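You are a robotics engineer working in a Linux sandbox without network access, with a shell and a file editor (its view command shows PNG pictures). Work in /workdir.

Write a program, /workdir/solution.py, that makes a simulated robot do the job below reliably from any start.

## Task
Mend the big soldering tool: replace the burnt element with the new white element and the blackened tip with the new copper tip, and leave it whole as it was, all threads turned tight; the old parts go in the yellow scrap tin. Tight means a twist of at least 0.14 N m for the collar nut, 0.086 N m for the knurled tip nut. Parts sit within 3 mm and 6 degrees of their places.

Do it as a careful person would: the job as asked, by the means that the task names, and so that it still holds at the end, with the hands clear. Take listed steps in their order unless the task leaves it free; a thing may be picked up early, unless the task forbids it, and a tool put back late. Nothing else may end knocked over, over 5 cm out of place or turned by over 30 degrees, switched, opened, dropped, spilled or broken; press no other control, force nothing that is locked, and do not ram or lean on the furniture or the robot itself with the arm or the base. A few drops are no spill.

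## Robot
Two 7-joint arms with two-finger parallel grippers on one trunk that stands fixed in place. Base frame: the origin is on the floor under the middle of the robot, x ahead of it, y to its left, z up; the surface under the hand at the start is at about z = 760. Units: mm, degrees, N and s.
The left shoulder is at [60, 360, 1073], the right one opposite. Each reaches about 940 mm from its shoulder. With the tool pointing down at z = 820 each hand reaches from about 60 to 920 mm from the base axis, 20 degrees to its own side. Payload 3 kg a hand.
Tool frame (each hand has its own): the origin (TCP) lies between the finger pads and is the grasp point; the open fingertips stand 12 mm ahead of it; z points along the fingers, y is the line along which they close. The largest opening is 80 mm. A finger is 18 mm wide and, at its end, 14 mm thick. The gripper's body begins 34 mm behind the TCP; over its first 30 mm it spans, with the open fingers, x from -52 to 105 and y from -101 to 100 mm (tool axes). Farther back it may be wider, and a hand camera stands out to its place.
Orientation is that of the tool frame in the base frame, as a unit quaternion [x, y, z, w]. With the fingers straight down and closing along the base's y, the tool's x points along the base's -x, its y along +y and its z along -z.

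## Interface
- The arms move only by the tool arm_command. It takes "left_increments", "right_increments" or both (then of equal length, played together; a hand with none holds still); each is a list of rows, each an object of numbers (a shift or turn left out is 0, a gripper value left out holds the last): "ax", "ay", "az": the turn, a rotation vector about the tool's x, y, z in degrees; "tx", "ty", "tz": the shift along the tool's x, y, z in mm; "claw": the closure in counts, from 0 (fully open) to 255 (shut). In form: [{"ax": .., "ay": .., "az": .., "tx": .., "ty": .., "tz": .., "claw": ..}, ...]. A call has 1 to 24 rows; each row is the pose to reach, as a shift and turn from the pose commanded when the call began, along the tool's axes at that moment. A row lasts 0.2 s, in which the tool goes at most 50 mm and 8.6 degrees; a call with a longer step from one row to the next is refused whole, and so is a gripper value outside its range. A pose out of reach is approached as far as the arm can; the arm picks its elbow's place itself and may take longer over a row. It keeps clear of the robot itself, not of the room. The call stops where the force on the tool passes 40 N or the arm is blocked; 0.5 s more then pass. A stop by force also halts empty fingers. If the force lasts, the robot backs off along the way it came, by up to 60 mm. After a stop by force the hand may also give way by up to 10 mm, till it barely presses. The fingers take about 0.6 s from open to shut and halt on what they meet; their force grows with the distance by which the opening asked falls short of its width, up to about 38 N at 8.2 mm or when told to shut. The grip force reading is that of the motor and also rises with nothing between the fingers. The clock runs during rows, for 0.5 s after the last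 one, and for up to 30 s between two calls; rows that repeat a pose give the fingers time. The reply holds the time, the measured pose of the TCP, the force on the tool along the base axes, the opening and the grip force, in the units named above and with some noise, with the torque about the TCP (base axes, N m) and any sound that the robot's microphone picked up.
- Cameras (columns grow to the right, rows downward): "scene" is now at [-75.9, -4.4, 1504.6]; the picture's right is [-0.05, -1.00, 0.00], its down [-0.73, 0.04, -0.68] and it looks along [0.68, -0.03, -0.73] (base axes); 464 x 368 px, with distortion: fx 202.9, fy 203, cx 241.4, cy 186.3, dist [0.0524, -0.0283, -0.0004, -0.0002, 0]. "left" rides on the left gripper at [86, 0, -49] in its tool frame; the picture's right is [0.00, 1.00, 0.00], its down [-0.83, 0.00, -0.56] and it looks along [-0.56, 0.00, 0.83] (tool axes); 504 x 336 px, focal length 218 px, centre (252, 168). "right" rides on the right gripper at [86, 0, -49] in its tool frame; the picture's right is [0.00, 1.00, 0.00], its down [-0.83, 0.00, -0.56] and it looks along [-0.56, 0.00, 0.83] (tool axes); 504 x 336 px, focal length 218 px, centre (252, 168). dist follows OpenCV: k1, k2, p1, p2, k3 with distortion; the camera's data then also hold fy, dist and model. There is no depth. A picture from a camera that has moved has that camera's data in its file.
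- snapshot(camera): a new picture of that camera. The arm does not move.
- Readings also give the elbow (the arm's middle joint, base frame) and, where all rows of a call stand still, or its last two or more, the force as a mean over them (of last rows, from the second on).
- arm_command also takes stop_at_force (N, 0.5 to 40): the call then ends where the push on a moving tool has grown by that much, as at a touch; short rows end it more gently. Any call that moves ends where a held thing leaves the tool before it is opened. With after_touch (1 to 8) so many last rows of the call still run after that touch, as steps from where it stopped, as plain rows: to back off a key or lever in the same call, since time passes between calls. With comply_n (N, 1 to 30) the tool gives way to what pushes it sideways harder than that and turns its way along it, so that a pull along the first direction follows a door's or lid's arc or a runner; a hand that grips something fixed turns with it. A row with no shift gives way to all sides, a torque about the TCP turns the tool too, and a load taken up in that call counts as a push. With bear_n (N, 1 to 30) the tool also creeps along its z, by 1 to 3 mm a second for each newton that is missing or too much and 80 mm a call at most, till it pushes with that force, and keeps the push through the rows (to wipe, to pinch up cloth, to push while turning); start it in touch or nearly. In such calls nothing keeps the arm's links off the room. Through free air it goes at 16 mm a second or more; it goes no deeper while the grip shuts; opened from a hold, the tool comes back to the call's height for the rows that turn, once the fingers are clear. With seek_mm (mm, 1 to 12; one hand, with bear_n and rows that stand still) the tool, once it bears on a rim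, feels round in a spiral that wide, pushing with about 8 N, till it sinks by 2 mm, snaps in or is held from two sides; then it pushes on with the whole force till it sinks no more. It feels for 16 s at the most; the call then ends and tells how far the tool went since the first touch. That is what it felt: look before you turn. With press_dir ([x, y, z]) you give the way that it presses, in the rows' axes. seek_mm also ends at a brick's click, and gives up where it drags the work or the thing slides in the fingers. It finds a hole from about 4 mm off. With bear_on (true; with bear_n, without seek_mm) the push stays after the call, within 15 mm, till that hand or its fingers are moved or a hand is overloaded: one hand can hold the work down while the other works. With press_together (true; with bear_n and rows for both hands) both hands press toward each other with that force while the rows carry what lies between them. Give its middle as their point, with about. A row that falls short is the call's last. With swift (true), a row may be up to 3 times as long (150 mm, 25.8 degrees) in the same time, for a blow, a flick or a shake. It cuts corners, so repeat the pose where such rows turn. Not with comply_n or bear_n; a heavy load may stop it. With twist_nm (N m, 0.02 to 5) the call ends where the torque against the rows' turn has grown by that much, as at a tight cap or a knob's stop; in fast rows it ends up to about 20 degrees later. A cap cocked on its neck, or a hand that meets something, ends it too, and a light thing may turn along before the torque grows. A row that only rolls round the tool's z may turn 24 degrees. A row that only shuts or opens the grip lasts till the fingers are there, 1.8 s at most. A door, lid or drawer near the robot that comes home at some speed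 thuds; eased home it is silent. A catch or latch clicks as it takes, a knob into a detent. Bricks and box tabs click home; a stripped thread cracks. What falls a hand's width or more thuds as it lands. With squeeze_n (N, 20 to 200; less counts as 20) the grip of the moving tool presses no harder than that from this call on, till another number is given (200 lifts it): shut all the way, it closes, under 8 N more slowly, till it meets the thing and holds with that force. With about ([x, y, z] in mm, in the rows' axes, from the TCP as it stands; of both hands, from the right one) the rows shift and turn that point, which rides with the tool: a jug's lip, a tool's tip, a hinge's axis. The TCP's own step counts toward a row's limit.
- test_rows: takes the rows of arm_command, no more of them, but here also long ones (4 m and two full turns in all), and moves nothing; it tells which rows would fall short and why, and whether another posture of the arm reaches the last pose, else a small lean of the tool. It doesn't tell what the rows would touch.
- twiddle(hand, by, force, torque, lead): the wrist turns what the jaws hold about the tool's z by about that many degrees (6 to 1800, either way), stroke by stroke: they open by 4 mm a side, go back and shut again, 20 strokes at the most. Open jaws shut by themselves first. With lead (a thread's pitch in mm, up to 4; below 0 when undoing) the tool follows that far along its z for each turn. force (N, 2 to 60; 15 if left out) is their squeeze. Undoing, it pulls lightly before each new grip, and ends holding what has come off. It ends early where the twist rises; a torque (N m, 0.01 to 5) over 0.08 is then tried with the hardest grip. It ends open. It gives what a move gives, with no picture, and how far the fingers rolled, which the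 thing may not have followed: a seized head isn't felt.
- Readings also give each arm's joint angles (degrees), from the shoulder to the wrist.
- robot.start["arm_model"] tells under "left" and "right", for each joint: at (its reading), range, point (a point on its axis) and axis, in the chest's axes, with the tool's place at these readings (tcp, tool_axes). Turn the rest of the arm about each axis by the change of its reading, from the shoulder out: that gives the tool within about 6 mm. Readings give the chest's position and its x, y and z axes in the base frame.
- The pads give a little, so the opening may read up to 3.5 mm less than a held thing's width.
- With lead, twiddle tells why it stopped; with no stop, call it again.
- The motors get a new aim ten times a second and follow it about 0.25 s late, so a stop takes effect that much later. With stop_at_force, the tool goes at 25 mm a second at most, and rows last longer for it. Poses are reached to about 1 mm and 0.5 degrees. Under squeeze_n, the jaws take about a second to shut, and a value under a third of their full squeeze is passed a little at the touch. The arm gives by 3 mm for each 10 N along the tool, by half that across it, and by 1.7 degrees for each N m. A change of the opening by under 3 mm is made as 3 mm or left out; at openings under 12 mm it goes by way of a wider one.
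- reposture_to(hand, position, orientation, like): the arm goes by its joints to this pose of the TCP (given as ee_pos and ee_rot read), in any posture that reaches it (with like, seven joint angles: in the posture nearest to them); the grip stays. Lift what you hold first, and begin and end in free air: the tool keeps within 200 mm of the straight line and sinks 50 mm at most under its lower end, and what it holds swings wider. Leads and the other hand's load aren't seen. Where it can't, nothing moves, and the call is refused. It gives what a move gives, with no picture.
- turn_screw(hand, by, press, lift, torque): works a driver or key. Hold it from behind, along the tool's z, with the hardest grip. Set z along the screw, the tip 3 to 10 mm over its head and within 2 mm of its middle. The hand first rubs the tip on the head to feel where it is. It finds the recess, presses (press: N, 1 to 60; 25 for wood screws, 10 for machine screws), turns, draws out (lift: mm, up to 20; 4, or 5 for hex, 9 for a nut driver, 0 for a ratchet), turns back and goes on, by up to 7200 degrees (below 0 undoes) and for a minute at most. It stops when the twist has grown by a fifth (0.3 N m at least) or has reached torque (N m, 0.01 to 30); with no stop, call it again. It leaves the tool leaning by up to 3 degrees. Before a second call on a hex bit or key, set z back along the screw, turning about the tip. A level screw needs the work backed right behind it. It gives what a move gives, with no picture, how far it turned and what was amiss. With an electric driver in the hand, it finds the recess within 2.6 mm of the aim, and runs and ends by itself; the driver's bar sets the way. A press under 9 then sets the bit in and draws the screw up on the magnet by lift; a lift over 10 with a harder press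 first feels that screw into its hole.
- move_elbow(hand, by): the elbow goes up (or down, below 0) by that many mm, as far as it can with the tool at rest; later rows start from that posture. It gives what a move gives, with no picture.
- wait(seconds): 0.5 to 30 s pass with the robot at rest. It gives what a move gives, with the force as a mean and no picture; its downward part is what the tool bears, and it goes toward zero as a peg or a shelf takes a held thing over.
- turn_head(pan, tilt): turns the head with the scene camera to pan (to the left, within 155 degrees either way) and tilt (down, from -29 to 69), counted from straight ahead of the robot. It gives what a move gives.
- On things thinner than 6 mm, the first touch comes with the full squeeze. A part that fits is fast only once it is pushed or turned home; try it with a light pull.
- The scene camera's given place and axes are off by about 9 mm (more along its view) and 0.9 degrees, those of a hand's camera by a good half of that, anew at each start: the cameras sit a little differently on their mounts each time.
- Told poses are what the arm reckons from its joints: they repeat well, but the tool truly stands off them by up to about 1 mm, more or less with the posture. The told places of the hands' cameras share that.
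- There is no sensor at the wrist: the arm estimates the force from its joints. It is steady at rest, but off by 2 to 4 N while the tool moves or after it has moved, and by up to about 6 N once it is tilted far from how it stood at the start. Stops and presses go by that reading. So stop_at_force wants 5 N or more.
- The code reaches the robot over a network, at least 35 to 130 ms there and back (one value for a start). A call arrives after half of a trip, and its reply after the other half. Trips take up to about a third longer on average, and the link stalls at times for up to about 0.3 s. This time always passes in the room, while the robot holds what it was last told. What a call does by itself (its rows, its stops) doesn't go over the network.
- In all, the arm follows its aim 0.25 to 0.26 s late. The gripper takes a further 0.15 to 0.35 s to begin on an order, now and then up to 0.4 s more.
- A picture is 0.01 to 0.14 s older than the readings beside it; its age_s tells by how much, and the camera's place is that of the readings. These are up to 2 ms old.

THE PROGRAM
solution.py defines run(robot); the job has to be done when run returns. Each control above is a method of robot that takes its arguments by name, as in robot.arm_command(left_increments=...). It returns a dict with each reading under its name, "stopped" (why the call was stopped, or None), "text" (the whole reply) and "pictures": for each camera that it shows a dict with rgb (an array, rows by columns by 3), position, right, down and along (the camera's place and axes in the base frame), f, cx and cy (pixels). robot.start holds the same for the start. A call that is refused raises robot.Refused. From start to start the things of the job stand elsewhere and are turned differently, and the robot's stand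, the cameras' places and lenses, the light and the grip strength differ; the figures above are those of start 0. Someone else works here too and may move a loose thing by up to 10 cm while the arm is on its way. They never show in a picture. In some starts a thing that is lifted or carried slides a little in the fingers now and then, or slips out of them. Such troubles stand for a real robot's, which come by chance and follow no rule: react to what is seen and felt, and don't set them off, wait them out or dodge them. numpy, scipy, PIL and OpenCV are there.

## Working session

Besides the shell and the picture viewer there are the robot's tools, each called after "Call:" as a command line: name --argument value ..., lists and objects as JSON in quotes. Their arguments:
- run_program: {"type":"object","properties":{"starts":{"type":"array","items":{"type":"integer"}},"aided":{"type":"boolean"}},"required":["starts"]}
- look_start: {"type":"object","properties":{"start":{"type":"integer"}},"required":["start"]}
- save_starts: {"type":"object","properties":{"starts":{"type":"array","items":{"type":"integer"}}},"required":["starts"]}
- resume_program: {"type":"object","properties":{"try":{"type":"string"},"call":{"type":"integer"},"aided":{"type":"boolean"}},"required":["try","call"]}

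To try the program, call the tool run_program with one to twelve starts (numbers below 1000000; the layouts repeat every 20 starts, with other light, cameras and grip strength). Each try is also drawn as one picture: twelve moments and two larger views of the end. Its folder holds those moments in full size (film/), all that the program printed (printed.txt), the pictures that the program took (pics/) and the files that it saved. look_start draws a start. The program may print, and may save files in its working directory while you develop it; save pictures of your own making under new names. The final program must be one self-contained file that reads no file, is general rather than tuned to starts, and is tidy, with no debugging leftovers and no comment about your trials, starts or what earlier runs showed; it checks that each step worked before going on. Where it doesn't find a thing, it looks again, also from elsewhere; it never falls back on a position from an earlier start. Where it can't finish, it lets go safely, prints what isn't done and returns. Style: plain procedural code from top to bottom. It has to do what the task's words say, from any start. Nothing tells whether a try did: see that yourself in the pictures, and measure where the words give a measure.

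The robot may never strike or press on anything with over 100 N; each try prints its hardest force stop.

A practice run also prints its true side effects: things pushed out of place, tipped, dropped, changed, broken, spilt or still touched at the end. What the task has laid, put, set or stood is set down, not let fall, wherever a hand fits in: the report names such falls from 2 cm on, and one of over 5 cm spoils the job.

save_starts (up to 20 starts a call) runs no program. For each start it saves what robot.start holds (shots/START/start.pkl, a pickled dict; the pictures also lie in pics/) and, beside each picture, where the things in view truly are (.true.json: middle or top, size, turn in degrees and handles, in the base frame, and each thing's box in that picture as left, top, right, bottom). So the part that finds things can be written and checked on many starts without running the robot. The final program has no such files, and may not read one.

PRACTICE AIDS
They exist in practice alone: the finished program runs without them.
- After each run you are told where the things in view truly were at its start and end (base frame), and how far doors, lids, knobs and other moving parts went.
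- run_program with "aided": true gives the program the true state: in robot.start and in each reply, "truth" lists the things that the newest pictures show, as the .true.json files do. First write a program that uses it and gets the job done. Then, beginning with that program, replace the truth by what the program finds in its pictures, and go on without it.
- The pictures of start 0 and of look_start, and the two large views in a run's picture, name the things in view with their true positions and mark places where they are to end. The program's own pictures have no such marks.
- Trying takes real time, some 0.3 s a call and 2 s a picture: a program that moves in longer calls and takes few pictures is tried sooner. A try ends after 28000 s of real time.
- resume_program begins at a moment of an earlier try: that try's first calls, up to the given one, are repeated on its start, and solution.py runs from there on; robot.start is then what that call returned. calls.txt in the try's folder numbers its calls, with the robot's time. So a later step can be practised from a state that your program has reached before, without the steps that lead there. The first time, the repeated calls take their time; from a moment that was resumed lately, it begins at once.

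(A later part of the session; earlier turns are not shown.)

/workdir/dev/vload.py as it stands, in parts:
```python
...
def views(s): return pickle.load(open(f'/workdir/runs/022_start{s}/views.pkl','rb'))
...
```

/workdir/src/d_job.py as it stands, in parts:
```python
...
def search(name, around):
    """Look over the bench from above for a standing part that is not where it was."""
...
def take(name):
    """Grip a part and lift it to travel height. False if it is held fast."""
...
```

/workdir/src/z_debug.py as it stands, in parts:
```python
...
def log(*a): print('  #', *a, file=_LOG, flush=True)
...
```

```bash
cd /workdir; ls runs/025_start43; grep '^  #' runs/025_start43/log.txt | cut -c1-200; cat dev/lib.py
```

```text
calls.txt
film
film.png
log.txt
pics
printed.txt
solution.py
views.pk
  # STEP find the tool and the parts
  # SURVEY [ 4.4 -3.3  4.2 -0.3 -0.2  0.4] table 760.3 axis [ 637.9 -142.3  849.5] 0.35 nut 928.0842310249076 ahead -45.2 leaflet 106.4 160 {'new tip': array([755.9, -64.3, 760.3]), 'new element': arr
  # STEP take off the tip nut
  # HELD tip nut grip [ 0.2  0.  20.4] true-est [-0.   0.5  0.3] tilt 0
  # HOLD tip nut [-3.4 -0.2  1.4] 0.45
  # HELD tip nut look [ 0.2  0.  20.4] true-est [-0.1  0.7  0.5] tilt 0
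  # HELD tip nut down 0.3 [ 0.2  0.  20.4] true-est [-0.3  0.6  0.6] tilt 0
  # STEP take off the sleeve
  # HELD sleeve grip [-0.4  0.  16.2] true-est [ 0.8 -0.3  0.3] tilt 0
  # HOLD sleeve [-2.4 -0.7  1.1] 0.40
  # HELD sleeve look [-0.4  0.  16.2] true-est [0.3 0.5 0.5] tilt 0
  # HELD sleeve down 0.4 [-0.4  0.  16.2] true-est [ 0.4 -0.2  0.7] tilt 1
  # STEP scrap the blackened tip
  # HELD old tip grip [ 0.  -0.  35.1] true-est [-0.  -0.1  0.3] tilt 0
  # TIN [703.9  19.7 760.3] 44 0.87
  # TIN2 [-2. -2.  0.] 44 0.69 54 -20
  # TIN3 [-0.8 -0.4  1. ] (array([703.9,  15.7, 760.3]), 44, 0.3173271715641022) [701.9  17.7 760.3]
  # STEP undo the collar nut
  # COLLAR 88.4 0.27 true [-1.9  1.3 -0.3] yaw -135 tilt 0
  # UNDONE 1299.1215735438623
  # STEP lift off barrel, shield and collar
  # HELD barrel grip [-0.2  0.  57.9] true-est [0.9 0.8 0.3] tilt 0
  # HOLD barrel [-0.4 -0.   0.7] 0.36
  # HELD barrel look [-0.2  0.  57.9] true-est [1.4 0.4 0.8] tilt 0
  # HELD barrel down 0.2 [-0.2  0.  57.9] true-est [0.9 0.4 0.5] tilt 0
  # STEP take off the spacer
  # HELD spacer grip [ 0.  -0.  24.3] true-est [ 0.9 -0.3  0.3] tilt 0
  # HOLD spacer [ 0.3 -0.8 -0.1] 0.45
  # HELD spacer look [ 0.  -0.  24.3] true-est [0.9 0.1 0.7] tilt 0
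  # HELD spacer down -0.0 [ 0.  -0.  24.3] true-est [ 0.9 -0.3  0.3] tilt 0
  # STEP scrap the burnt element
  # HELD old element grip [-0.1 -0.  54.9] true-est [ 0.9 -0.6  0.3] tilt 0
  # TIN [703.9  19.7 760.3] 44 0.75
  # TIN2 [-2. -2.  0.] 44 0.65 64 -20
  # TIN3 [0.4 0.4 1.9] (array([703.9,  17.7, 760.3]), 44, 0.41462358832359314) [701.9  17.7 760.3]
  # STEP fit the white element
  # HIGH new element [-2.1  1.8 -1.4] 0.45 872.2842310249076 154.83039079010916 64.83039079010918
  # CLOSE new element [730.1 -93.  761.2] [-0.3  0.8  1.2] 0.42 true [-2.1  1.  -1.2] yaw 45 tilt 0
  # HELD new element grip [ 1.1 -0.  54.5] true-est [-0.4  1.3  1.2] tilt 1
  # HOLD new element [-1.  -0.5 -1.3] 0.29
  # HELD new element look [ 1.1 -0.  54.5] true-est [-0.5  0.6  0.9] tilt 0
  # HELD new element down 2.2 [ 1.1 -0.  54.5] true-est [ 0.1 -0.   1.5] tilt 1
  # HELD new element pushed [ 1.1 -0.  54.5] true-est [ 0.4 -0.4  1.2] tilt 1
  # BUILT new element -2.2 0.25 true [-1.9  1.3 -0.3] yaw -31 tilt 0
  # STEP put back the spacer
  # HIGH spacer [ 1.2 -0.9  0.2] 0.38 900.2842310249076 79.83039079010918 -10.169609209890822
  # CLOSE spacer [ 528.9 -131.6  759.6] [ 1.  -0.7 -0.7] 0.37 true [-1.9  0.6  0.4] yaw -129 tilt 0
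  # HELD spacer grip [-0.1 -0.  24.1] true-est [ 2.  -0.3 -0.4] tilt 0
  # HOLD spacer [ 1.1 -0.6 -1.1] 0.44
  # HELD spacer look [-0.1 -0.  24.1] true-est [ 1.4  0.4 -0.9] tilt 0
  # HELD spacer down -0.8 [-0.1 -0.  24.1] true-est [ 1.9  0.5 -0.5] tilt 0
  # BUILT spacer -0.8 0.24 true [-1.9  1.3 -0.3] yaw -129 tilt 0
  # STEP put back barrel, shield and collar
  # HIGH barrel [ 0.4 -1.1 -0.4] 0.46 872.2842310249076 79.83039079010918 -10.169609209890822
  # CLOSE barrel [ 571.4 -274.1  759.6] [ 0.6 -0.6 -0.7] 0.44 true [-1.4  1.1  0.4] yaw -121 tilt 0
  # HELD barrel grip [-0.4  0.  57.9] true-est [ 1.4 -0.1 -0.4] tilt 0
  # HOLD barrel [-0.6 -0.3 -0. ] 0.35
  # HELD barrel look [-0.4  0.  57.9] true-est [1.7 0.6 0.1] tilt 0
  # HELD barrel down 7.1 [-0.4  0.  57.9] true-est [ 1.3 -0.1  0.4] tilt 0
  # CAUGHT barrel 7.1
  # HELD barrel again -0.3 [-0.4  0.  57.9] true-est [ 2.1  0.6 -0. ] tilt 1
  # BUILT barrel -0.4 0.33 true [-0.9  1.3 -0.3] yaw -122 tilt 0
  # STEP tighten the collar nut
  # COLLAR 98.4 0.25 true [-1.9  1.3  6.7] yaw 65 tilt 0
  # TIGHTEN 1538.8049016535085 0 [0.18, 0.02, 0.17] true [-1.9  1.3  6.7] yaw -16 tilt 0
  # TIGHTEN 1457.609803307017 0 [0.28, 0.08, 0.06] true [-1.9  1.3  5.7] yaw -97 tilt 0
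  # TIGHTEN 1376.4147049605256 0 [0.29, 0.1, 0.14] true [-1.9  1.3  5.7] yaw -179 tilt 0
  # TIGHTEN 1295.219606614034 0 [0.54, -0.04, 0.25] true [-1.9  1.3  5.7] yaw 100 tilt 0
  # TIGHTEN 1214.0245082675426 0 [0.3, -0.21, 0.11] true [-1.9  1.3  4.7] yaw 19 tilt 0
  # TIGHTEN 1132.8294099210511 0 [0.39, 0.09, 0.24] true [-1.9  1.3  4.7] yaw -62 tilt 0
  # TIGHTEN 1051.6343115745597 0 [0.33, -0.26, 0.1] true [-1.9  1.3  3.7] yaw -144 tilt 0
  # TIGHTEN 970.4392132280683 0 [0.2, 0.03, 0.21] true [-1.9  1.3  3.7] yaw 134 tilt 0
  # TIGHTEN 889.2441148815769 0 [0.35, -0.15, 0.18] true [-1.9  1.3  2.7] yaw 53 tilt 0
  # TIGHTEN 808.0490165350856 0 [0.42, 0.17, 0.13] true [-1.9  1.3  2.7] yaw -29 tilt 0
  # TIGHTEN 726.8539181885942 0 [0.25, -0.08, 0.19] true [-1.9  1.3  1.7] yaw -111 tilt 0
  # TIGHTEN 645.6588198421028 0 [0.55, -0.1, 0.15] true [-1.9  1.3  1.7] yaw 168 tilt 0
  # TIGHTEN 564.4637214956115 0 [0.5, -0.03, 0.14] true [-1.9  1.3  0.7] yaw 87 tilt 0
  # TIGHTEN 483.2686231491201 0 [0.44, -0.23, 0.18] true [-1.9  1.3  0.7] yaw 6 tilt 0
  # TIGHTEN 402.07352480262875 0 [0.41, -0.27, 0.04] true [-1.9  1.3  0.7] yaw -76 tilt 0
  # TIGHTEN 352.6707229303247 1 [0.32, 0.13, 0.21] true [-1.9  1.3 -0.3] yaw -114 tilt 0
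  # TIGHTEN 331.7975101830498 2 [0.01, 0.16, 0.14] true [-1.9  1.3 -0.3] yaw -115 tilt 0
  # COLLAR 88.3 0.31 true [-1.9  1.3 -0.3] yaw -115 tilt 0
  # STEP fit the copper tip
  # HIGH new tip [ 2.1 -0.6  0.4] 0.29 872.2842310249076 79.83039079010918 -10.169609209890822
  # CLOSE new tip [758.2 -64.7 760.8] [ 2.3 -0.4  0.5] 0.35 true [-1.2  0.7  0.2] yaw 45 tilt 0
  # HELD new tip grip [ 0.8 -0.  35.9] true-est [ 1.3  0.  -0.2] tilt 0
  # HOLD new tip [-4.2 -0.6  2.9] 0.37
  # HELD new tip look [ 0.8 -0.  35.9] true-est [1.9 0.3 0.4] tilt 0
  # HELD new tip down -0.5 [ 0.8 -0.  35.9] true-est [ 1.3  0.  -0.2] tilt 1
  # BUILT new tip 0.1 0.35 true [-0.9  0.3 -0.3] yaw 45 tilt 0
  # STEP put back the sleeve
  # HIGH sleeve [ 1.1 -0.7  0. ] 0.43 872.2842310249076 79.83039079010918 -10.169609209890822
  # CLOSE sleeve [ 543.4 -202.6  760.1] [ 1.  -0.8 -0.2] 0.43 true [-1.4  0.6 -0.1] yaw -124 tilt 0
  # HELD sleeve grip [ 0.1 -0.  16.1] true-est [1.5 0.1 0.1] tilt 0
  # HOLD sleeve [-2.  -0.7  1.7] 0.43
  # HELD sleeve look [ 0.1 -0.  16.1] true-est [ 1.6  0.  -0.2] tilt 0
  # HELD sleeve down -0.3 [ 0.1 -0.  16.1] true-est [ 1.7 -0.1 -0. ] tilt 1
  # BUILT sleeve 0.5 0.15 true [-1.9  0.3 -0.3] yaw -124 tilt 0
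  # STEP put back the tip nut
  # HIGH tip nut [ 1.7 -0.7  0. ] 0.46 872.2842310249076 79.83039079010918 -10.169609209890822
  # CLOSE tip nut [ 505.4 -192.   760. ] [ 1.8 -0.5 -0.3] 0.46 true [-1.4  1.   0. ] yaw 36 tilt 0
  # HELD tip nut grip [ 0.6 -0.  20.9] true-est [ 1.4 -0.2 -0. ] tilt 0
  # HOLD tip nut [-1.  -0.5  1.2] 0.44
  # HELD tip nut look [ 0.6 -0.  20.9] true-est [ 2.3 -0.   0.6] tilt 0
  # HELD tip nut down 11.2 [ 0.6 -0.  20.9] true-est [2.1 0.2 0.5] tilt 0
  # CAUGHT tip nut 11.2
  # HELD tip nut again -0.7 [ 0.6 -0.  20.9] true-est [ 1.7  0.2 -0.4] tilt 0
  # BUILT tip nut -1.5 0.16 true [-1.9  0.3 -0.3] yaw 33 tilt 0
  # STEP tighten the tip nut
  # NUT 0.0 0.22 true [-0.9  1.3 -0.3] yaw 39 tilt 0
import sys,re,os,time
sys.path.insert(0,'/workdir/dev')
from vload import views as calviews,STARTS,mont,runpic,pickle,glob,json
for _f in sorted(glob.glob('/workdir/src/[a-c]_*.py')): exec(open(_f).read())
np.set_printoptions(precision=2,suppress=True,linewidth=200)
def runviews(run):
    "hand pictures of an aided run with the truth at that time"
    T={};out=[];pend=None
    for l in open(f'/workdir/runs/{run}/log.txt'):
        if l.startswith('      T '):
            for m in re.finditer(r'(\S+):(-?\d+),(-?\d+),(-?\d+)-(-?\d+)/(-?\d+)/(-?\d+)',l): T[m[1]]=tuple(map(int,m.groups()[1:]))
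            if pend is not None: pend['truth']=dict(T)
            pend=None
        elif ' snap right' in l: pend=dict(truth=dict(T),last=last); out.append(pend)
        elif re.match(r'\d+ \S+ p ',l): last=l.strip(); pend=None
    ns=sorted(int(os.path.basename(f)[:3]) for f in glob.glob(f'/workdir/runs/{run}/pics/*_right.png'))[1:]
    return [dict(runpic(run,n),n=n,**o) for n,o in zip(ns,out)]
def draw(view,shape,foot,axis=UP,k=5,half=45,col=(255,0,0)):
    pts,_=outline(shape,foot,axis,view['eye']); q=project(view,pts); c=np.round((q.min(0)+q.max(0))/2).astype(int)
    im=cv2.copyMakeBorder(view['rgb'],200,200,200,200,0)[c[1]+200-half:c[1]+200+half,c[0]+200-half:c[0]+200+half]
    im=cv2.resize(im,None,fx=k,fy=k,interpolation=cv2.INTER_CUBIC)
    for p in q: cv2.circle(im,tuple(np.round((p-c+half+.5)*k-.5).astype(int).tolist()),1,col,-1)
    return im[::-1,::-1].copy()
```

View /workdir/start0/pics/000_scene.png

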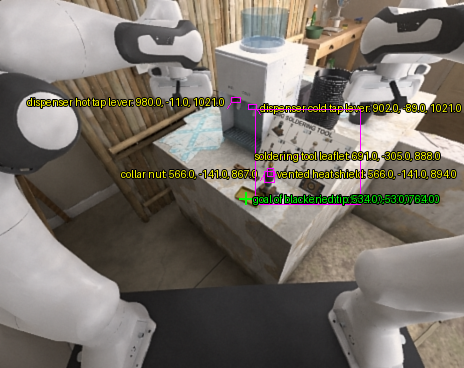

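View /workdir/runs/025_start43/film.png

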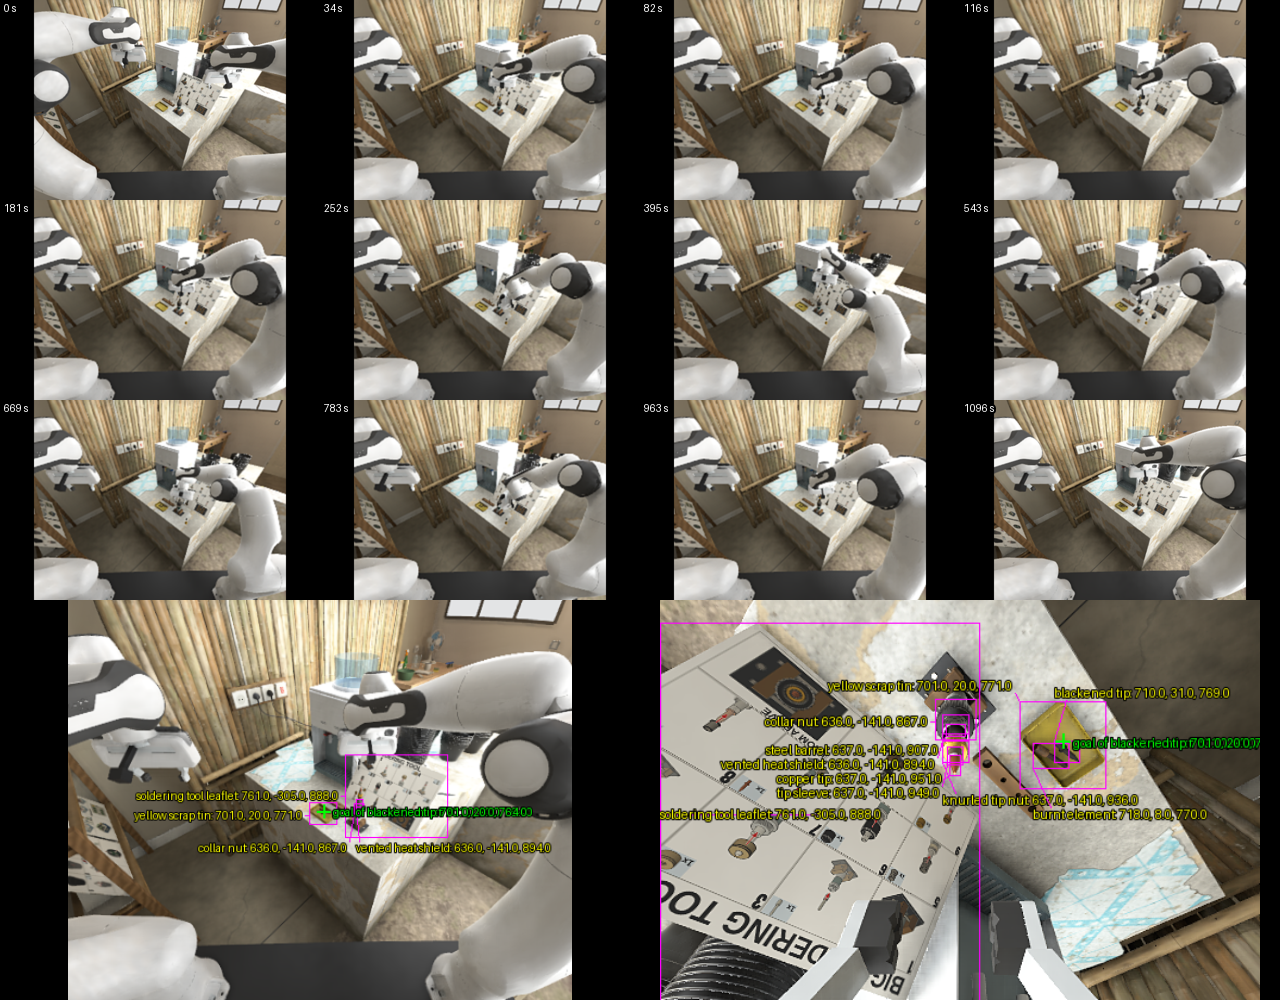

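```bash
cd /workdir; for s in 40 45 47; do echo == $s; tail -22 runs/025_start$s/log.txt | cut -c1-220; cat runs/025_start$s/printed.txt; done
```

```text
== 40
  # HELD spacer grip [ 0.   0.  24.1] true-est [-0.  -0.5  0.7] tilt 1
297 take<transfer<run p 565.1,-142.8,891.4 y-10 t0 e 0,-0.5,0.2 er 0,0.2,0.3 F 0.5,-1.6,-0.6 M 0.14,0.13,0.11 w 28.4 g 33.8 stop_at_force=30
      T spacer:565,-143,866-883/-129/1 burnt:565,-143,851-918/-130/3
298 take<transfer<run p 565.5,-142.4,926 y-10 t0 e 0.4,-0.1,0.8 er 0,0.2,0.3 F 0.8,-0.4,0.2 M 0.05,0.04,-0.01 w 28.4 g 33.4 stop_at_force=30
      T spacer:565,-142,901-918/-129/1 burnt:565,-142,851-918/-129/0
299 take<transfer<run p 565.4,-143.4,1022.1 y-10 t0 e 0.3,-1.1,0.4 er 0,0.3,0.2 F 0,-1.1,0.5 M -0.03,0.06,0.11 w 28.4 g 34.7
      T spacer:565,-144,997-1014/-129/1
300 park<transfer<run p 456.1,-132.6,1022.8 y-10 t0 e 0.6,-0.8,1.1 er 0,0.3,0.2 F -0.1,-0.6,0.5 M 0.04,-0.01,0.12 w 28.4 g 33.8
      T spacer:456,-133,998-1015/-129/1
301 look<check_hold<park p 456.3,-132.7,1022.7 y-10 t0 e 0.8,-0.9,1 er 0,0.3,0.2 F 0,-0.6,0.3 M 0,-0.04,0.13 w 28.4 g 34.5
      T spacer:456,-133,998-1014/-129/1
302 snap right look<check_hold<park
  # HOLD spacer [ 0.3 -0.6 -0.2] 0.49
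  # HELD spacer look [ 0.   0.  24.1] true-est [ 0.1 -0.3  0.6] tilt 1
  # GIVEUP there is no room for the hand at the spacer
303 rise<let_go<run p 456.3,-132.7,1022.6 y-10 t0 e 0.8,-0.9,0.9 er 0,0.3,0.2 F -0.1,-0.6,0.4 M 0.01,-0.04,0.14 w 28.4 g 33.8
304 rise<let_go<run p 456.3,-132.7,1022.6 y-10 t0 e 0.8,-0.9,0.9 er 0,0.3,0.2 F 0.1,-0.5,0.4 M 0,-0.03,0.14 w 28.4 g 34.1
305 park<let_go<run p 456.3,-132.7,1022.7 y-10 t0 e 0.8,-0.9,1 er 0,0.3,0.2 F 0.1,-0.6,0.3 M 0,-0.03,0.14 w 28.4 g 34.4
306 look<check_hold<park p 456.3,-132.7,1022.7 y-10 t0 e 0.8,-0.9,1 er 0,0.3,0.2 F 0.2,-0.7,0.3 M 0.02,-0.02,0.13 w 28.4 g 34.5
307 snap right look<check_hold<park
  # HOLD spacer [ 0.7 -0.6 -0.5] 0.48
  # HELD spacer look [ 0.   0.  24.1] true-est [ 0.1 -0.3  0.6] tilt 1
The hand could not be cleared: there is no room for the hand at the spacer
Stopped because there is no room for the hand at the spacer. Not done: take off the spacer; scrap the burnt element; fit the white element; put back the spacer; put back barrel, shield and collar; tighten the collar nut; fit the copper tip; put back the sleeve; put back the tip nut; tighten the tip nut.
== 45
370 snap right look<find_again<take
  # CLOSE new element [622.8  14.9 761.5] [0.  0.7 1.1] 0.39 true [-0.8 -0.9 -1.5] yaw 45 tilt 0
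371 settle<take<transfer p 623.7,15.3,838 y65 t0 e 0.9,0.4,-0.5 er 0.3,0,-0.2 F -2.6,-1.2,-0.6 M 0.11,-0.43,-0.04 w 24.5 g 0.1
372 settle<take<transfer p 622.4,14.5,838.4 y65 t0 e -0.4,-0.4,-0.1 er 0.3,0.2,-0.2 F -0.9,-0.1,-1.1 M 0.06,-0.18,-0.06 w 24.5 g 0.1
373 settle<take<transfer p 623.4,14.8,838.6 y65 t0 e 0.6,-0.1,0.1 er -0.2,0.1,0.3 F -2.3,-0.5,-0.5 M -0.06,-0.35,-0.05 w 24.5 g 0.1
374 settle<take<transfer p 622.4,15,838.3 y65 t0 e -0.4,0.1,-0.2 er -0.2,-0.3,-0.1 F -2.7,-0.7,-1.4 M 0.05,-0.43,0.12 w 24.5 g 0.1
375 take<transfer<run p 622,15,816.5 y65 t0 e -0.8,0.1,-0 er -0.2,-0.3,-0.1 F 0.7,-0.4,-1.1 M 0.11,0.11,0.03 w 24.5 g 0.1 stop_at_force=8
376 jaws<take<transfer p 622.1,14.8,816.6 y65 t0 e -0.7,-0.1,0.1 er -0.2,-0.3,-0.1 F 0.7,-0.4,-1.2 M 0.12,0.1,0.04 w 8.4 g 21.8
  # HELD new element grip [-0.5 -0.  55.1] true-est [1.2 0.1 1.5] tilt 0
377 take<transfer<run p 622.2,15.5,822.3 y65 t0 e -0.6,0.6,-0.2 er -0.2,-0.3,-0.1 F -0.9,0.1,-1 M -0.14,-0.15,-0.02 w 8.4 g 22.4 stop_at_force=38
      T white:622,15,766-832/45/0
378 take<transfer<run p 622.1,15.3,856.4 y65 t0 e -0.7,0.4,-0.1 er -0.2,-0.3,-0.1 F -1.7,-0.7,-1.4 M 0.02,-0.15,-0.09 w 1.4 g 0.1 stop_at_force=38
      T white:622,14,770-837/22/0
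  # DROPPED new element [622.1  15.3 856.4] true [ -0.1  -1.3 -86.4] yaw 22 tilt 0
379 rise<transfer<run p 621.8,15.7,861.8 y65 t-0 e 0,0,0 er 0,0,0 F -1.3,-1.2,-0.8 M 0.11,-0.13,-0.01 w 0.0 g 15.7
     | stopped in row 1 (right hand): the held thing left the tool; the commanded pose is now the measured one
      T white:623,13,760-827/27/3
  # GIVEUP a move was stopped: stopped in row 1 (right hand): the held thing left the tool; the commanded pose is now the measured one
380 jaws<release<let_go p 621.9,15.1,861.2 y65 t-0 e 0.1,-0.6,-0.6 er 0,0,-0.1 F -0.5,-1.6,-0.5 M 0.12,-0.11,0.03 w 16.1 g 0.0
      T white:622,14,760-826/27/0
381 rise<let_go<run p 622.1,15.3,1020.1 y65 t-0 e 0.3,-0.4,-0 er -0,0.2,-0.1 F -0.4,-0.9,-1.9 M 0.05,-0.12,0.05 w 16.1 g 0.0
382 rise<let_go<run p 621.9,15.5,1019.9 y65 t0 e 0.1,-0.2,-0.2 er -0.1,0.2,-0.1 F -0.9,-1.1,-1.2 M 0.05,-0.21,0.06 w 16.1 g 0.1
Stopped because a move was stopped: stopped in row 1 (right hand): the held thing left the tool; the commanded pose is now the measured one. Not done: fit the white element; put back the spacer; put back barrel, shield and collar; tighten the collar nut; fit the copper tip; put back the sleeve; put back the tip nut; tighten the tip nut.
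== 47
  # TIN [630.7  19.5 760.3] 44 0.80
316 scrap<transfer<run p 632.5,20.5,1021 y44 t0 e 0,-0.7,0.7 er 0.3,-0.1,-0.3 F 0.1,0.6,0.4 M -0.07,-0.11,0.2 w 8.3 g 36.3
      T burnt:633,21,966-1032/-80/0
317 look<scrap<transfer p 633.5,21.1,891.1 y44 t-30 e 1,-0.1,0.8 er 0.2,-0.3,-0.2 F 1,1.6,-1.1 M -0.11,0.1,0.21 w 8.3 g 35.8
      T burnt:626,14,838-905/-76/30
318 snap right look<scrap<transfer
  # TIN2 [0. 0. 0.] 44 0.53 44 -30
319 scrap<transfer<run p 633.7,20.8,824.6 y44 t-30 e 1.2,-0.4,0.8 er 0.2,-0.5,-0.3 F 1.2,2,-0.8 M -0.21,-0.03,0.3 w 8.3 g 36.2 stop_at_force=6
      T burnt:626,14,772-839/-76/30
320 scrap<transfer<run p 633.3,20.8,815.1 y44 t-30 e 0.8,-0.4,0 er 0.2,-0.4,-0.4 F 0.4,2.1,0.8 M -0.12,-0.01,0.29 w 8.3 g 36.5 stop_at_force=5
     | stopped in row 13 (right hand): the force on the tool changed by as much as was asked; the commanded pose now 
      T burnt:625,13,762-829/-76/30
321 snap right scrap<transfer<run
  # TIN3 [ 0.8 -0.4  3.3] (array([630.7,  19.5, 760.3]), 44, 0.3799860179424286) [630.7  19.5 760.3]
322 jaws<scrap<transfer p 633.2,20.8,815.1 y44 t-30 e 0.7,-0.4,0 er 0.2,-0.4,-0.4 F 0.4,2,0.4 M -0.13,-0.02,0.3 w 30.2 g 0.1
      T burnt:662,21,758-782/149/94 blackened:631,37,757-782/120/96
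323 scrap<transfer<run p 637.8,26.5,852.1 y44 t-30 e -1.9,-1.7,-10.3 er 0.2,-0.5,-0.3 F 0,2,-1.3 M -0.22,-0.05,0.1 w 30.2 g 0.0
     | right hand out of reach, approached as far as the arm can: row 2 (row 2: the arm is stretched; short by 11.0 m
  # GIVEUP a move was stopped: out of reach
324 jaws<release<let_go p 638,26.3,852 y44 t-30 e 0.2,-0.2,-0.1 er -0,0,0 F 0.5,0.6,-0.6 M -0.09,0,0.1 w 46.4 g 0.0
325 rise<let_go<run p 635.8,25.7,919.5 y44 t-30 e -2,-0.8,-100.8 er 0.1,-0.3,0.5 F -0.1,1.4,-1.4 M -0.24,-0.05,0.17 w 46.4 g 0.1
     | right hand out of reach, approached as far as the arm can: row 3 (row 3: the arm is stretched; short by 34.0 m
The hand could not be cleared: a move was stopped: out of reach
Stopped because a move was stopped: out of reach. Not done: scrap the burnt element; fit the white element; put back the spacer; put back barrel, shield and collar; tighten the collar nut; fit the copper tip; put back the sleeve; put back the tip nut; tighten the tip nut.
```

```bash
cd /workdir; cat > dev/slides.py <<'E'
import sys,re,glob,numpy as np
for d in sorted(sum([glob.glob('/workdir/runs/%s_*'%a) for a in sys.argv[1:]],[])):
    base=None;out=[];gs=[]
    for l in open(d+'/log.txt'):
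        m=re.match(r'  # HELD (.*?) (grip|look|down|again|pushed).*true-est \[(.*?)\] tilt (\d+)',l)
        if m:
            v=np.array(m[3].split(),float)
            if m[2]=='grip': base=v
            elif base is not None and (np.abs(v-base).max()>1.7 or int(m[4])>2): out.append('%s %s %s t%s'%(m[1],m[2],np.round(v-base,1),m[4]))
        m=re.search(r'jaws<take.* w ([\d.]+) g ([\d.]+)',l)
        if m: gs.append(m[2])
    print(d[-11:],' '.join(gs)); print('    ','; '.join(out))
E
python3 dev/slides.py 024 025; grep -h CAUGHT runs/025_*/log.txt | sort | uniq -c
```

```text
024_start21 44.0 44.3 44.1 44.2 43.9 44.2 44.1 44.0 44.0 43.6 43.6 44.2
     
024_start22 26.5 27.0 27.5 26.9 26.8 27.0 27.3 26.4 27.1 27.1 27.0 27.4
     new element down [ 1.7  0.1 -0.2] t0; new element look [ 7.4 -0.7 -3. ] t15; new element down [ 8.1  0.4 -4. ] t15; new element pushed [10.3  0.6 -6.9] t27
025_start40 33.6 33.6 34.4 34.1 33.9
     
025_start43 34.1 34.0 34.0 34.1 33.8 33.7 33.7 34.4 34.0 33.6 34.0 33.9
     new element pushed [ 0.8 -1.7  0. ] t1
025_start44 32.4 32.6 32.8 32.6 32.5 32.8 33.0 32.9 32.5 33.2 33.6 33.2
     
025_start45 22.3 22.2 21.4 21.3 22.2 22.2 21.8
     
025_start46 23.8 24.3 23.6 24.0 23.9 23.4 23.7 24.0 24.7 23.8 24.4 24.0
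     new element look [ 0.  -2.4  0.4] t1; new element down [-0.1 -2.   0.2] t1
025_start47 35.9 36.2 36.0 35.9 36.2 36.0
     
025_start48 22.8 23.1 22.8 23.3 23.5 22.9 22.9 23.1 22.7 22.7 23.1 22.7
     
025_start52 29.1 29.2 28.7 29.0 28.9 29.2 28.8 28.8 29.5 29.1 28.4 28.9
     new element again [1.3 1.2 0.6] t3
      1   # CAUGHT barrel 7.1
      2   # CAUGHT new element 3.0
      1   # CAUGHT spacer 11.3
      1   # CAUGHT spacer 11.9
      1   # CAUGHT spacer 12.2
      1   # CAUGHT tip nut 11.2
      1   # CAUGHT tip nut 11.9
      1   # CAUGHT tip nut 12.1
```

```bash
cd /workdir; cat > dev/layouts.py <<'E'
import json,glob,numpy as np,math
for s in range(14):
    T={}
    for f in glob.glob(f'/workdir/shots/{s}/pics/*.true.json'):
        j=json.load(open(f)); j=j['things'] if isinstance(j,dict) else j
        for x in j: T[x['name']]=x
    c=np.array(T['collar nut']['centre'][:2]); lf=T['soldering tool leaflet']
    u=0 if s in(2,8,12) else -45
    U=np.array([math.cos(math.radians(u)),math.sin(math.radians(u))]);V=np.array([-U[1],U[0]])
    f=lambda n:(lambda d:(round(d@U),round(d@V)))(np.array(T[n]['centre'][:2])-c) if n in T else None
    t=T.get('yellow scrap tin',{})
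    print(s,c,u,'tin',f('yellow scrap tin'),t.get('yaw',0)-u,t.get('size'),'el',f('white element'),'leaf',f('soldering tool leaflet'), 'radial %.0f'%math.degrees(math.atan2(c[1]+360,c[0]-60)))
E
python3 dev/layouts.py
```

```text
0 [ 566. -141.] -45 tin None 45 None el (30, 100) leaf (204, -28) radial 23
1 [495. -71.] -45 tin None 45 None el (30, 100) leaf (204, -27) radial 34
2 [450. -50.] 0 tin (-41, 193) -96.0 [120.0, 75.0, 22.0] el (30, 100) leaf (204, -27) radial 38
3 [ 636. -141.] -45 tin (-68, 160) -90.0 [120.0, 75.0, 22.0] el (30, 100) leaf (204, -28) radial 21
4 [ 601. -106.] -45 tin (-58, 141) 196.0 [120.0, 75.0, 22.0] el (30, 100) leaf (204, -27) radial 25
5 [530. -35.] -45 tin None 45 None el (30, 100) leaf (204, -28) radial 35
6 [495. -71.] -45 tin None 45 None el (30, 100) leaf (195, -30) radial 34
7 [ 566. -142.] -45 tin (-69, 161) -90.0 [120.0, 75.0, 22.0] el (30, 100) leaf (204, -27) radial 23
8 [ 450. -150.] 0 tin (-29, 210) 89.0 [120.0, 75.0, 22.0] el (30, 100) leaf (204, -27) radial 28
9 [495. -71.] -45 tin (-68, 160) -90.0 [120.0, 75.0, 22.0] el (30, 100) leaf (204, -27) radial 34
10 [530. -35.] -45 tin (-66, 115) 221.0 [120.0, 75.0, 22.0] el (30, 100) leaf (204, -28) radial 35
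11 [ 530. -177.] -45 tin None 45 None el (30, 100) leaf (204, -27) radial 21
12 [450. -50.] 0 tin None 0 None el (30, 100) leaf (204, -27) radial 38
13 [566. -71.] -45 tin None 45 None el (30, 100) leaf (204, -27) radial 30
```

```bash
cd /workdir; cat > dev/final.py <<'E'
import sys,re,glob,numpy as np
def wrap(a): return (a+180)%360-180
for d in sorted(sum([glob.glob('/workdir/runs/%s_*'%a) for a in sys.argv[1:]],[])):
    F={};L={}
    for l in open(d+'/log.txt'):
        if l.startswith('      T '):
            for m in re.finditer(r'(\S+):(-?\d+),(-?\d+),(-?\d+)-(-?\d+)/(-?\d+)/(-?\d+)',l):
                v=tuple(map(int,m.groups()[1:])); F.setdefault(m[1],v); L[m[1]]=v
    print(d[-11:],'collar',wrap(L['collar'][4]-F['collar'][4]),'nut',wrap(L['knurled'][4]-L['barrel'][4]-F['knurled'][4]+F['barrel'][4]), {k:(L[k][2],L[k][5]) for k in('collar','knurled','barrel','sleeve','copper','shield','spacer','white') if k in L}, open(d+'/printed.txt').read()[:30].strip())
E
python3 dev/final.py 021 024 025; grep -n "turn_nut<tighten_nut" -A1 runs/025_start48/log.txt | tail -24 | cut -c1-200
```

```text
1071:694 settle<turn_nut<tighten_nut p 448.5,-150.9,949.2 y188 t0 e -0.6,0,0.7 er -0.1,-0.2,0.4 F 1.4,-1.7,0 M 0.1,0.14,-0.12 w 32.5 g 0.1
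1072:695 settle<turn_nut<tighten_nut p 449.7,-150.9,948 y188 t0 e 0.6,0,-0.5 er -0.1,0.3,-0.1 F 1,1,1.9 M -0.14,0.09,-0.09 w 32.5 g 0.1
1073:696 settle<turn_nut<tighten_nut p 448.3,-150.8,949.5 y188 t0 e -0.8,0.1,1 er -0.1,-0.2,-0.1 F 1.2,0.1,-0.4 M -0.09,0.17,-0.11 w 32.5 g 0.1
1074:697 settle<turn_nut<tighten_nut p 449.6,-150.7,948.5 y188 t0 e 0.5,0.2,0 er -0.1,-0.2,-0.1 F 0,-0.6,0.6 M 0.01,0.04,-0.13 w 32.5 g 0.1
1075:698 jaws<turn_nut<tighten_nut p 449.7,-150.7,948.6 y188 t0 e 0.6,0.2,0.1 er -0,0.3,-0.1 F 1.8,0.5,-0.5 M -0.11,0.22,-0.06 w 19.5 g 23.0
1076:699 roll<turn_nut<tighten_nut p 450.5,-149.5,948.1 y8 t0 e 1.4,1.4,11 er 0.5,-0.1,0.3 F -0.7,-1,23.3 M 0.05,0.36,-0.05 w 19.5 g 23.1 bear_n=20
1077-      T barrel:451,-149,876-938/113/0 shield:450,-150,878-910/122/0 copper:451,-149,922-980/-79/0 sleeve:451,-150,940-958/112/0 white:450,-149,850-916/-86/1 knurled:451,-150,928-945/-98/0
1078:700 jaws<turn_nut<tighten_nut p 450.4,-149.6,948.1 y8 t0 e 1.3,1.3,11 er 0.2,-0.2,0.1 F 1.9,0.2,-0.2 M -0.05,0.21,-0.08 w 31.5 g 0.0
1079-      T white:450,-150,850-916/-86/1 knurled:451,-149,928-945/-98/0
1080:701 turn_nut<tighten_nut<run p 449.5,-151,952.9 y8 t0 e 0.4,-0.1,3.4 er 0.2,-0.2,0.1 F 1.5,-0.4,-0.2 M -0.04,0.18,-0.14 w 31.5 g 0.0
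1081:702 roll<turn_nut<tighten_nut p 449.6,-150.7,952.6 y188 t0 e 0.5,0.2,3.1 er 0.1,0.2,0.4 F 1.2,0.7,0.6 M -0.13,0.05,-0.07 w 31.5 g 0.1
1082:703 settle<turn_nut<tighten_nut p 449.7,-150.8,951.4 y188 t0 e 0.6,0.1,2.9 er 0.1,0.2,-0.1 F 0.7,1.7,-0.2 M -0.27,0.07,0.01 w 31.5 g 0.0
1083:704 settle<turn_nut<tighten_nut p 448.8,-151.3,948.3 y188 t0 e -0.3,-0.4,-0.2 er 0.1,-0.2,0.4 F 0.7,-0.7,1.4 M -0.06,0.13,-0.05 w 31.5 g 0.0
1084:705 settle<turn_nut<tighten_nut p 448.6,-150.7,948.9 y188 t0 e -0.5,0.2,0.4 er 0.1,-0.1,-0.2 F 1.6,-0.7,-0.5 M 0,0.25,-0.12 w 31.5 g 0.0
1085:706 settle<turn_nut<tighten_nut p 450,-150.7,949 y188 t0 e 0.9,0.2,0.5 er -0.5,0.3,-0.2 F 1.8,-0.1,-0.9 M -0.13,0.18,-0.07 w 31.5 g 0.1
1086:707 jaws<turn_nut<tighten_nut p 450.1,-150.6,949 y188 t0 e 1,0.3,0.5 er -0.5,0.3,-0.2 F 2.3,0.3,-0.1 M -0.17,0.22,-0.08 w 19.5 g 23.0
1087-      T barrel:451,-150,876-938/113/1 shield:450,-150,878-911/122/1 copper:451,-151,922-980/-79/1 sleeve:451,-151,940-958/112/1 white:450,-150,850-916/-87/1 knurled:451,-151,928-945/-99/1
1088:708 roll<turn_nut<tighten_nut p 451,-148.8,948.3 y8 t0 e 1.9,2.1,9.7 er 0.1,-0.1,0.3 F -1.1,0.4,20.7 M 0.27,0.06,-0.04 w 19.6 g 23.0 bear_n=20
1089-      T barrel:450,-149,876-938/-65/0 shield:450,-149,878-910/-54/0 copper:450,-150,922-980/103/0 sleeve:450,-149,940-958/-66/0 white:450,-150,850-916/-133/0 knurled:450,-149,928-945/83/0
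1090:709 jaws<turn_nut<tighten_nut p 450.9,-149,948.3 y8 t0 e 1.8,1.9,9.7 er -0.1,-0,0.3 F 0.4,-0.7,0.2 M -0.06,0.12,0.03 w 31.6 g 0.1
1091-      T barrel:450,-150,876-938/-65/0 knurled:450,-150,928-945/83/0
1092:710 turn_nut<tighten_nut<run p 450.1,-151.2,951.3 y8 t0 e 1,-0.3,1.8 er 0,0,0.3 F 3.1,0.3,-0.4 M -0.08,0.36,-0.12 w 31.6 g 0.1
1093:711 roll<turn_nut<tighten_nut p 450.3,-150.8,951.8 y188 t0 e 1.2,0.1,2.3 er -0.1,0.1,0.1 F 1.6,0.6,-0.1 M -0.15,0.21,-0.13 w 31.6 g 0.1
1094-712 look_round_tool<tighten_nut<run p 450.3,-151.1,1022 y188 t0 e 1.2,-0.2,2.1 er -0.1,0.1,0.1 F 1.8,-0.1,-0.8 M -0.08,0.24,-0.22 w 31.6 g 0.0Traceback (most recent call last):
  File "/workdir/dev/final.py", line 9, in <module>
    print(d[-11:],'collar',wrap(L['collar'][4]-F['collar'][4]),'nut',wrap(L['knurled'][4]-L['barrel'][4]-F['knurled'][4]+F['barrel'][4]), {k:(L[k][2],L[k][5]) for k in('collar','knurled','barrel','sleeve','copper','shield','spacer','white') if k in L}, open(d+'/printed.txt').read()[:30].strip())
                                ~^^^^^^^^^^
KeyError: 'collar'
```

```bash
cd /workdir; python3 dev/final.py 024 025; cat runs/025_start48/calls.txt | tail -5 | cut -c1-200; python3 - <<'E'
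import pickle
f=open('/workdir/runs/025_start48/views.pk','rb'); last=None
while 1:
    try: last=pickle.load(f)
    except EOFError: break
for k,v in last['truth'].items(): print(k,v)
E
```

```text
024_start21 collar 25 nut 151 {'collar': (851, 0), 'knurled': (928, 0), 'barrel': (876, 0), 'sleeve': (940, 0), 'copper': (922, 0), 'shield': (878, 0), 'spacer': (860, 0), 'white': (850, 0)} The soldering tool is mended a
024_start22 collar 77 nut 147 {'collar': (851, 0), 'knurled': (928, 0), 'barrel': (876, 0), 'sleeve': (940, 0), 'copper': (922, 0), 'shield': (878, 0), 'spacer': (860, 0), 'white': (756, 94)} The soldering tool is mended a
025_start40 collar -106 nut 163 {'collar': (760, 0), 'knurled': (760, 0), 'barrel': (760, 0), 'sleeve': (760, 0), 'copper': (761, 0), 'shield': (762, 0), 'spacer': (998, 1), 'white': (760, 0)} The hand could not be cleared:
025_start43 collar 20 nut 147 {'collar': (851, 0), 'knurled': (928, 0), 'barrel': (876, 0), 'sleeve': (940, 0), 'copper': (922, 0), 'shield': (878, 0), 'spacer': (860, 0), 'white': (850, 1)} The soldering tool is mended a
025_start44 collar 26 nut 137 {'collar': (851, 0), 'knurled': (928, 0), 'barrel': (876, 0), 'sleeve': (940, 0), 'copper': (922, 0), 'shield': (878, 0), 'spacer': (861, 0), 'white': (850, 0)} The soldering tool is mended a
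025_start45 collar -116 nut 174 {'collar': (760, 0), 'knurled': (760, 0), 'barrel': (760, 0), 'sleeve': (760, 0), 'copper': (761, 0), 'shield': (762, 0), 'spacer': (760, 0), 'white': (760, 0)} Stopped because a move was sto
025_start46 collar 17 nut 163 {'collar': (851, 0), 'knurled': (928, 0), 'barrel': (876, 0), 'sleeve': (940, 0), 'copper': (922, 0), 'shield': (878, 0), 'spacer': (860, 0), 'white': (850, 0)} The soldering tool is mended a
025_start47 collar -112 nut 155 {'collar': (760, 0), 'knurled': (760, 0), 'barrel': (760, 0), 'sleeve': (760, 0), 'copper': (761, 0), 'shield': (762, 0), 'spacer': (760, 0), 'white': (760, 0)} The hand could not be cleared:
025_start48 collar 6 nut 148 {'collar': (851, 0), 'knurled': (928, 0), 'barrel': (876, 0), 'sleeve': (940, 0), 'copper': (922, 0), 'shield': (878, 0), 'spacer': (860, 0), 'white': (850, 0)} The soldering tool is mended a
025_start52 collar 75 nut 147 {'collar': (851, 0), 'knurled': (928, 0), 'barrel': (876, 0), 'sleeve': (940, 0), 'copper': (922, 0), 'shield': (878, 0), 'spacer': (860, 0), 'white': (850, 0)} The soldering tool is mended a
718 1073.3 s arm_command
719 1073.3 s snapshot
720 1076.7 s arm_command
721 1076.7 s snapshot
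722 1077.9 s arm_command
steel barrel {'name': 'steel barrel', 'centre': [450.0, -150.0, 907.0], 'size': [30.0, 28.0, 62.0], 'yaw': -65.0, 'tilt': 0, 'foot_top_z': [876.0, 938.0], 'n': 718}
vented heat shield {'name': 'vented heat shield', 'centre': [450.0, -149.0, 894.0], 'size': [30.0, 30.0, 32.0], 'yaw': -54.0, 'tilt': 0, 'foot_top_z': [878.0, 910.0], 'n': 718}
copper tip {'name': 'copper tip', 'centre': [450.0, -150.0, 951.0], 'size': [14.0, 14.0, 58.0], 'yaw': 103.0, 'tilt': 0, 'foot_top_z': [922.0, 980.0], 'n': 718}
tip sleeve {'name': 'tip sleeve', 'centre': [450.0, -149.0, 949.0], 'size': [14.0, 14.0, 18.0], 'yaw': -66.0, 'tilt': 0, 'foot_top_z': [940.0, 958.0], 'n': 718}
white element {'name': 'white element', 'centre': [450.0, -150.0, 883.0], 'size': [14.0, 14.0, 66.0], 'yaw': -133.0, 'tilt': 0, 'foot_top_z': [850.0, 916.0], 'n': 718}
collar nut {'name': 'collar nut', 'centre': [450.0, -150.0, 867.0], 'size': [40.0, 40.0, 32.0], 'yaw': -84.0, 'tilt': 0, 'foot_top_z': [851.0, 883.0], 'n': 718}
knurled tip nut {'name': 'knurled tip nut', 'centre': [450.0, -150.0, 936.0], 'size': [21.0, 20.0, 17.0], 'yaw': 83.0, 'tilt': 0, 'foot_top_z': [928.0, 945.0], 'n': 718}
blackened tip {'name': 'blackened tip', 'centre': [427.0, 67.0, 769.0], 'size': [14.0, 14.0, 58.0], 'yaw': -3.0, 'tilt': 96, 'foot_top_z': [757.0, 782.0], 'n': 718}
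soldering tool leaflet {'name': 'soldering tool leaflet', 'centre': [654.0, -177.0, 888.0], 'size': [400.0, 188.0, 257.0], 'yaw': -90.0, 'tilt': 0, 'foot_top_z': [760.0, 1017.0], 'n': 718}
yellow scrap tin {'name': 'yellow scrap tin', 'centre': [421.0, 60.0, 771.0], 'size': [120.0, 75.0, 22.0], 'yaw': 89.0, 'tilt': 0, 'foot_top_z': [760.0, 782.0], 'n': 718}
ceramic spacer {'name': 'ceramic spacer', 'centre': [450.0, -150.0, 868.0], 'size': [30.0, 28.0, 16.0], 'yaw': -75.0, 'tilt': 0, 'foot_top_z': [860.0, 876.0], 'n': 434}
burnt element {'name': 'burnt element', 'centre': [415.0, 76.0, 770.0], 'size': [14.0, 14.0, 66.0], 'yaw': -1.0, 'tilt': 93, 'foot_top_z': [759.0, 781.0], 'n': 718}
```

```bash
cd /workdir; for d in runs/021_* runs/022_*; do python3 - $d <<'E'
import sys,re
L=open(sys.argv[1]+'/log.txt').read().split('\n')
w=None
for i,l in enumerate(L):
    m=re.search(r' w ([\d.]+) g ([\d.]+)',l)
    if m:
        if w and w[1]>15 and w[0]>5 and float(m[1])<w[0]-1.5 and 'jaws' not in l:
            print(sys.argv[1]); print('\n'.join(x[:170] for x in L[i-6:i+4]))
        w=(float(m[1]),float(m[2]))
E
done; grep -h -i "heard" runs/025_*/log.txt | sed 's/[0-9.]\+/N/g' | sort | uniq -c
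```

```text
runs/021_start1
222 grab<pick<job p 496.2,-71.6,974.2 y-10 t0 e 1.2,-0.6,0.2 er 0.1,0.1,-0.2 F -0.5,0.7,1.1 M -0.04,0,0.03 w 29.9 g 0.0
223 snap right 
224 grab<pick<job p 495,-70.2,933.5 y-10 t0 e 0,0.8,-0.5 er 0.1,0.1,-0.1 F -1.5,0.1,2 M 0.01,-0.06,0.04 w 29.9 g 0.0 stop_at_force=8
225 jaws<grab<pick p 495.1,-70.2,933.4 y-10 t0 e 0.1,0.8,-0.6 er 0.1,0.1,-0.1 F -1.4,0.3,1.9 M 0.02,-0.07,0.05 w 13.0 g 41.4
      T steel_barrel:495,-70,876-938/-113/1 vented_heat_shield:496,-71,878-910/-112/1
   INHAND steel_barrel grip [ 0.1  0.1 26.4] tilt 1 w 13.0
226 lift<pick<job p 494.4,-70.8,1001.9 y-10 t-0 e 0,0,0 er 0,0,0 F -1.9,0.4,1.8 M -0.16,-0.26,-0.11 w 0.0 g 31.0
     | stopped in row 4 (right hand): the held thing left the tool; the commanded pose is now the measured one
      T steel_barrel:495,-71,876-938/-131/0 vented_heat_shield:495,-72,878-910/-122/0 collar_nut:495,-71,858-890/59/0
227 snap right 
runs/021_start1
240 grab<pick<job p 494,-71.5,974.2 y-10 t0 e 0,-0.5,0.2 er 0.2,-0.1,-0.1 F -3,-0.2,2.1 M -0.04,-0.22,-0.03 w 30.6 g 0.1
241 snap right 
242 grab<pick<job p 493.8,-70.8,934.2 y-10 t0 e -0.2,0.2,0.2 er -0.5,-0.1,-0.1 F -1.1,0.9,-0.1 M -0.26,-0.12,-0.02 w 30.6 g 0.1 stop_at_force=8
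243 jaws<grab<pick p 493.8,-70.8,934 y-10 t0 e -0.2,0.2,0 er -0.3,0,0.4 F -0.6,1,-0.1 M -0.17,0.04,0.04 w 12.6 g 40.9
      T steel_barrel:495,-71,876-938/-122/0 vented_heat_shield:495,-71,878-910/-121/0
   INHAND steel_barrel grip [-1.2  0.2 27. ] tilt 0 w 12.6
244 lift<pick<job p 493.8,-71.6,1005.1 y-10 t-0 e 0,0,0 er 0,0,0 F -1.9,0.2,-0.1 M -0.13,-0.07,-0.07 w 0.0 g 32.2
     | stopped in row 4 (right hand): the held thing left the tool; the commanded pose is now the measured one
      T steel_barrel:495,-71,876-938/-121/0 vented_heat_shield:495,-70,878-910/-122/0
245 snap right 
     17      | heard: pop
      9      | heard: snap
```

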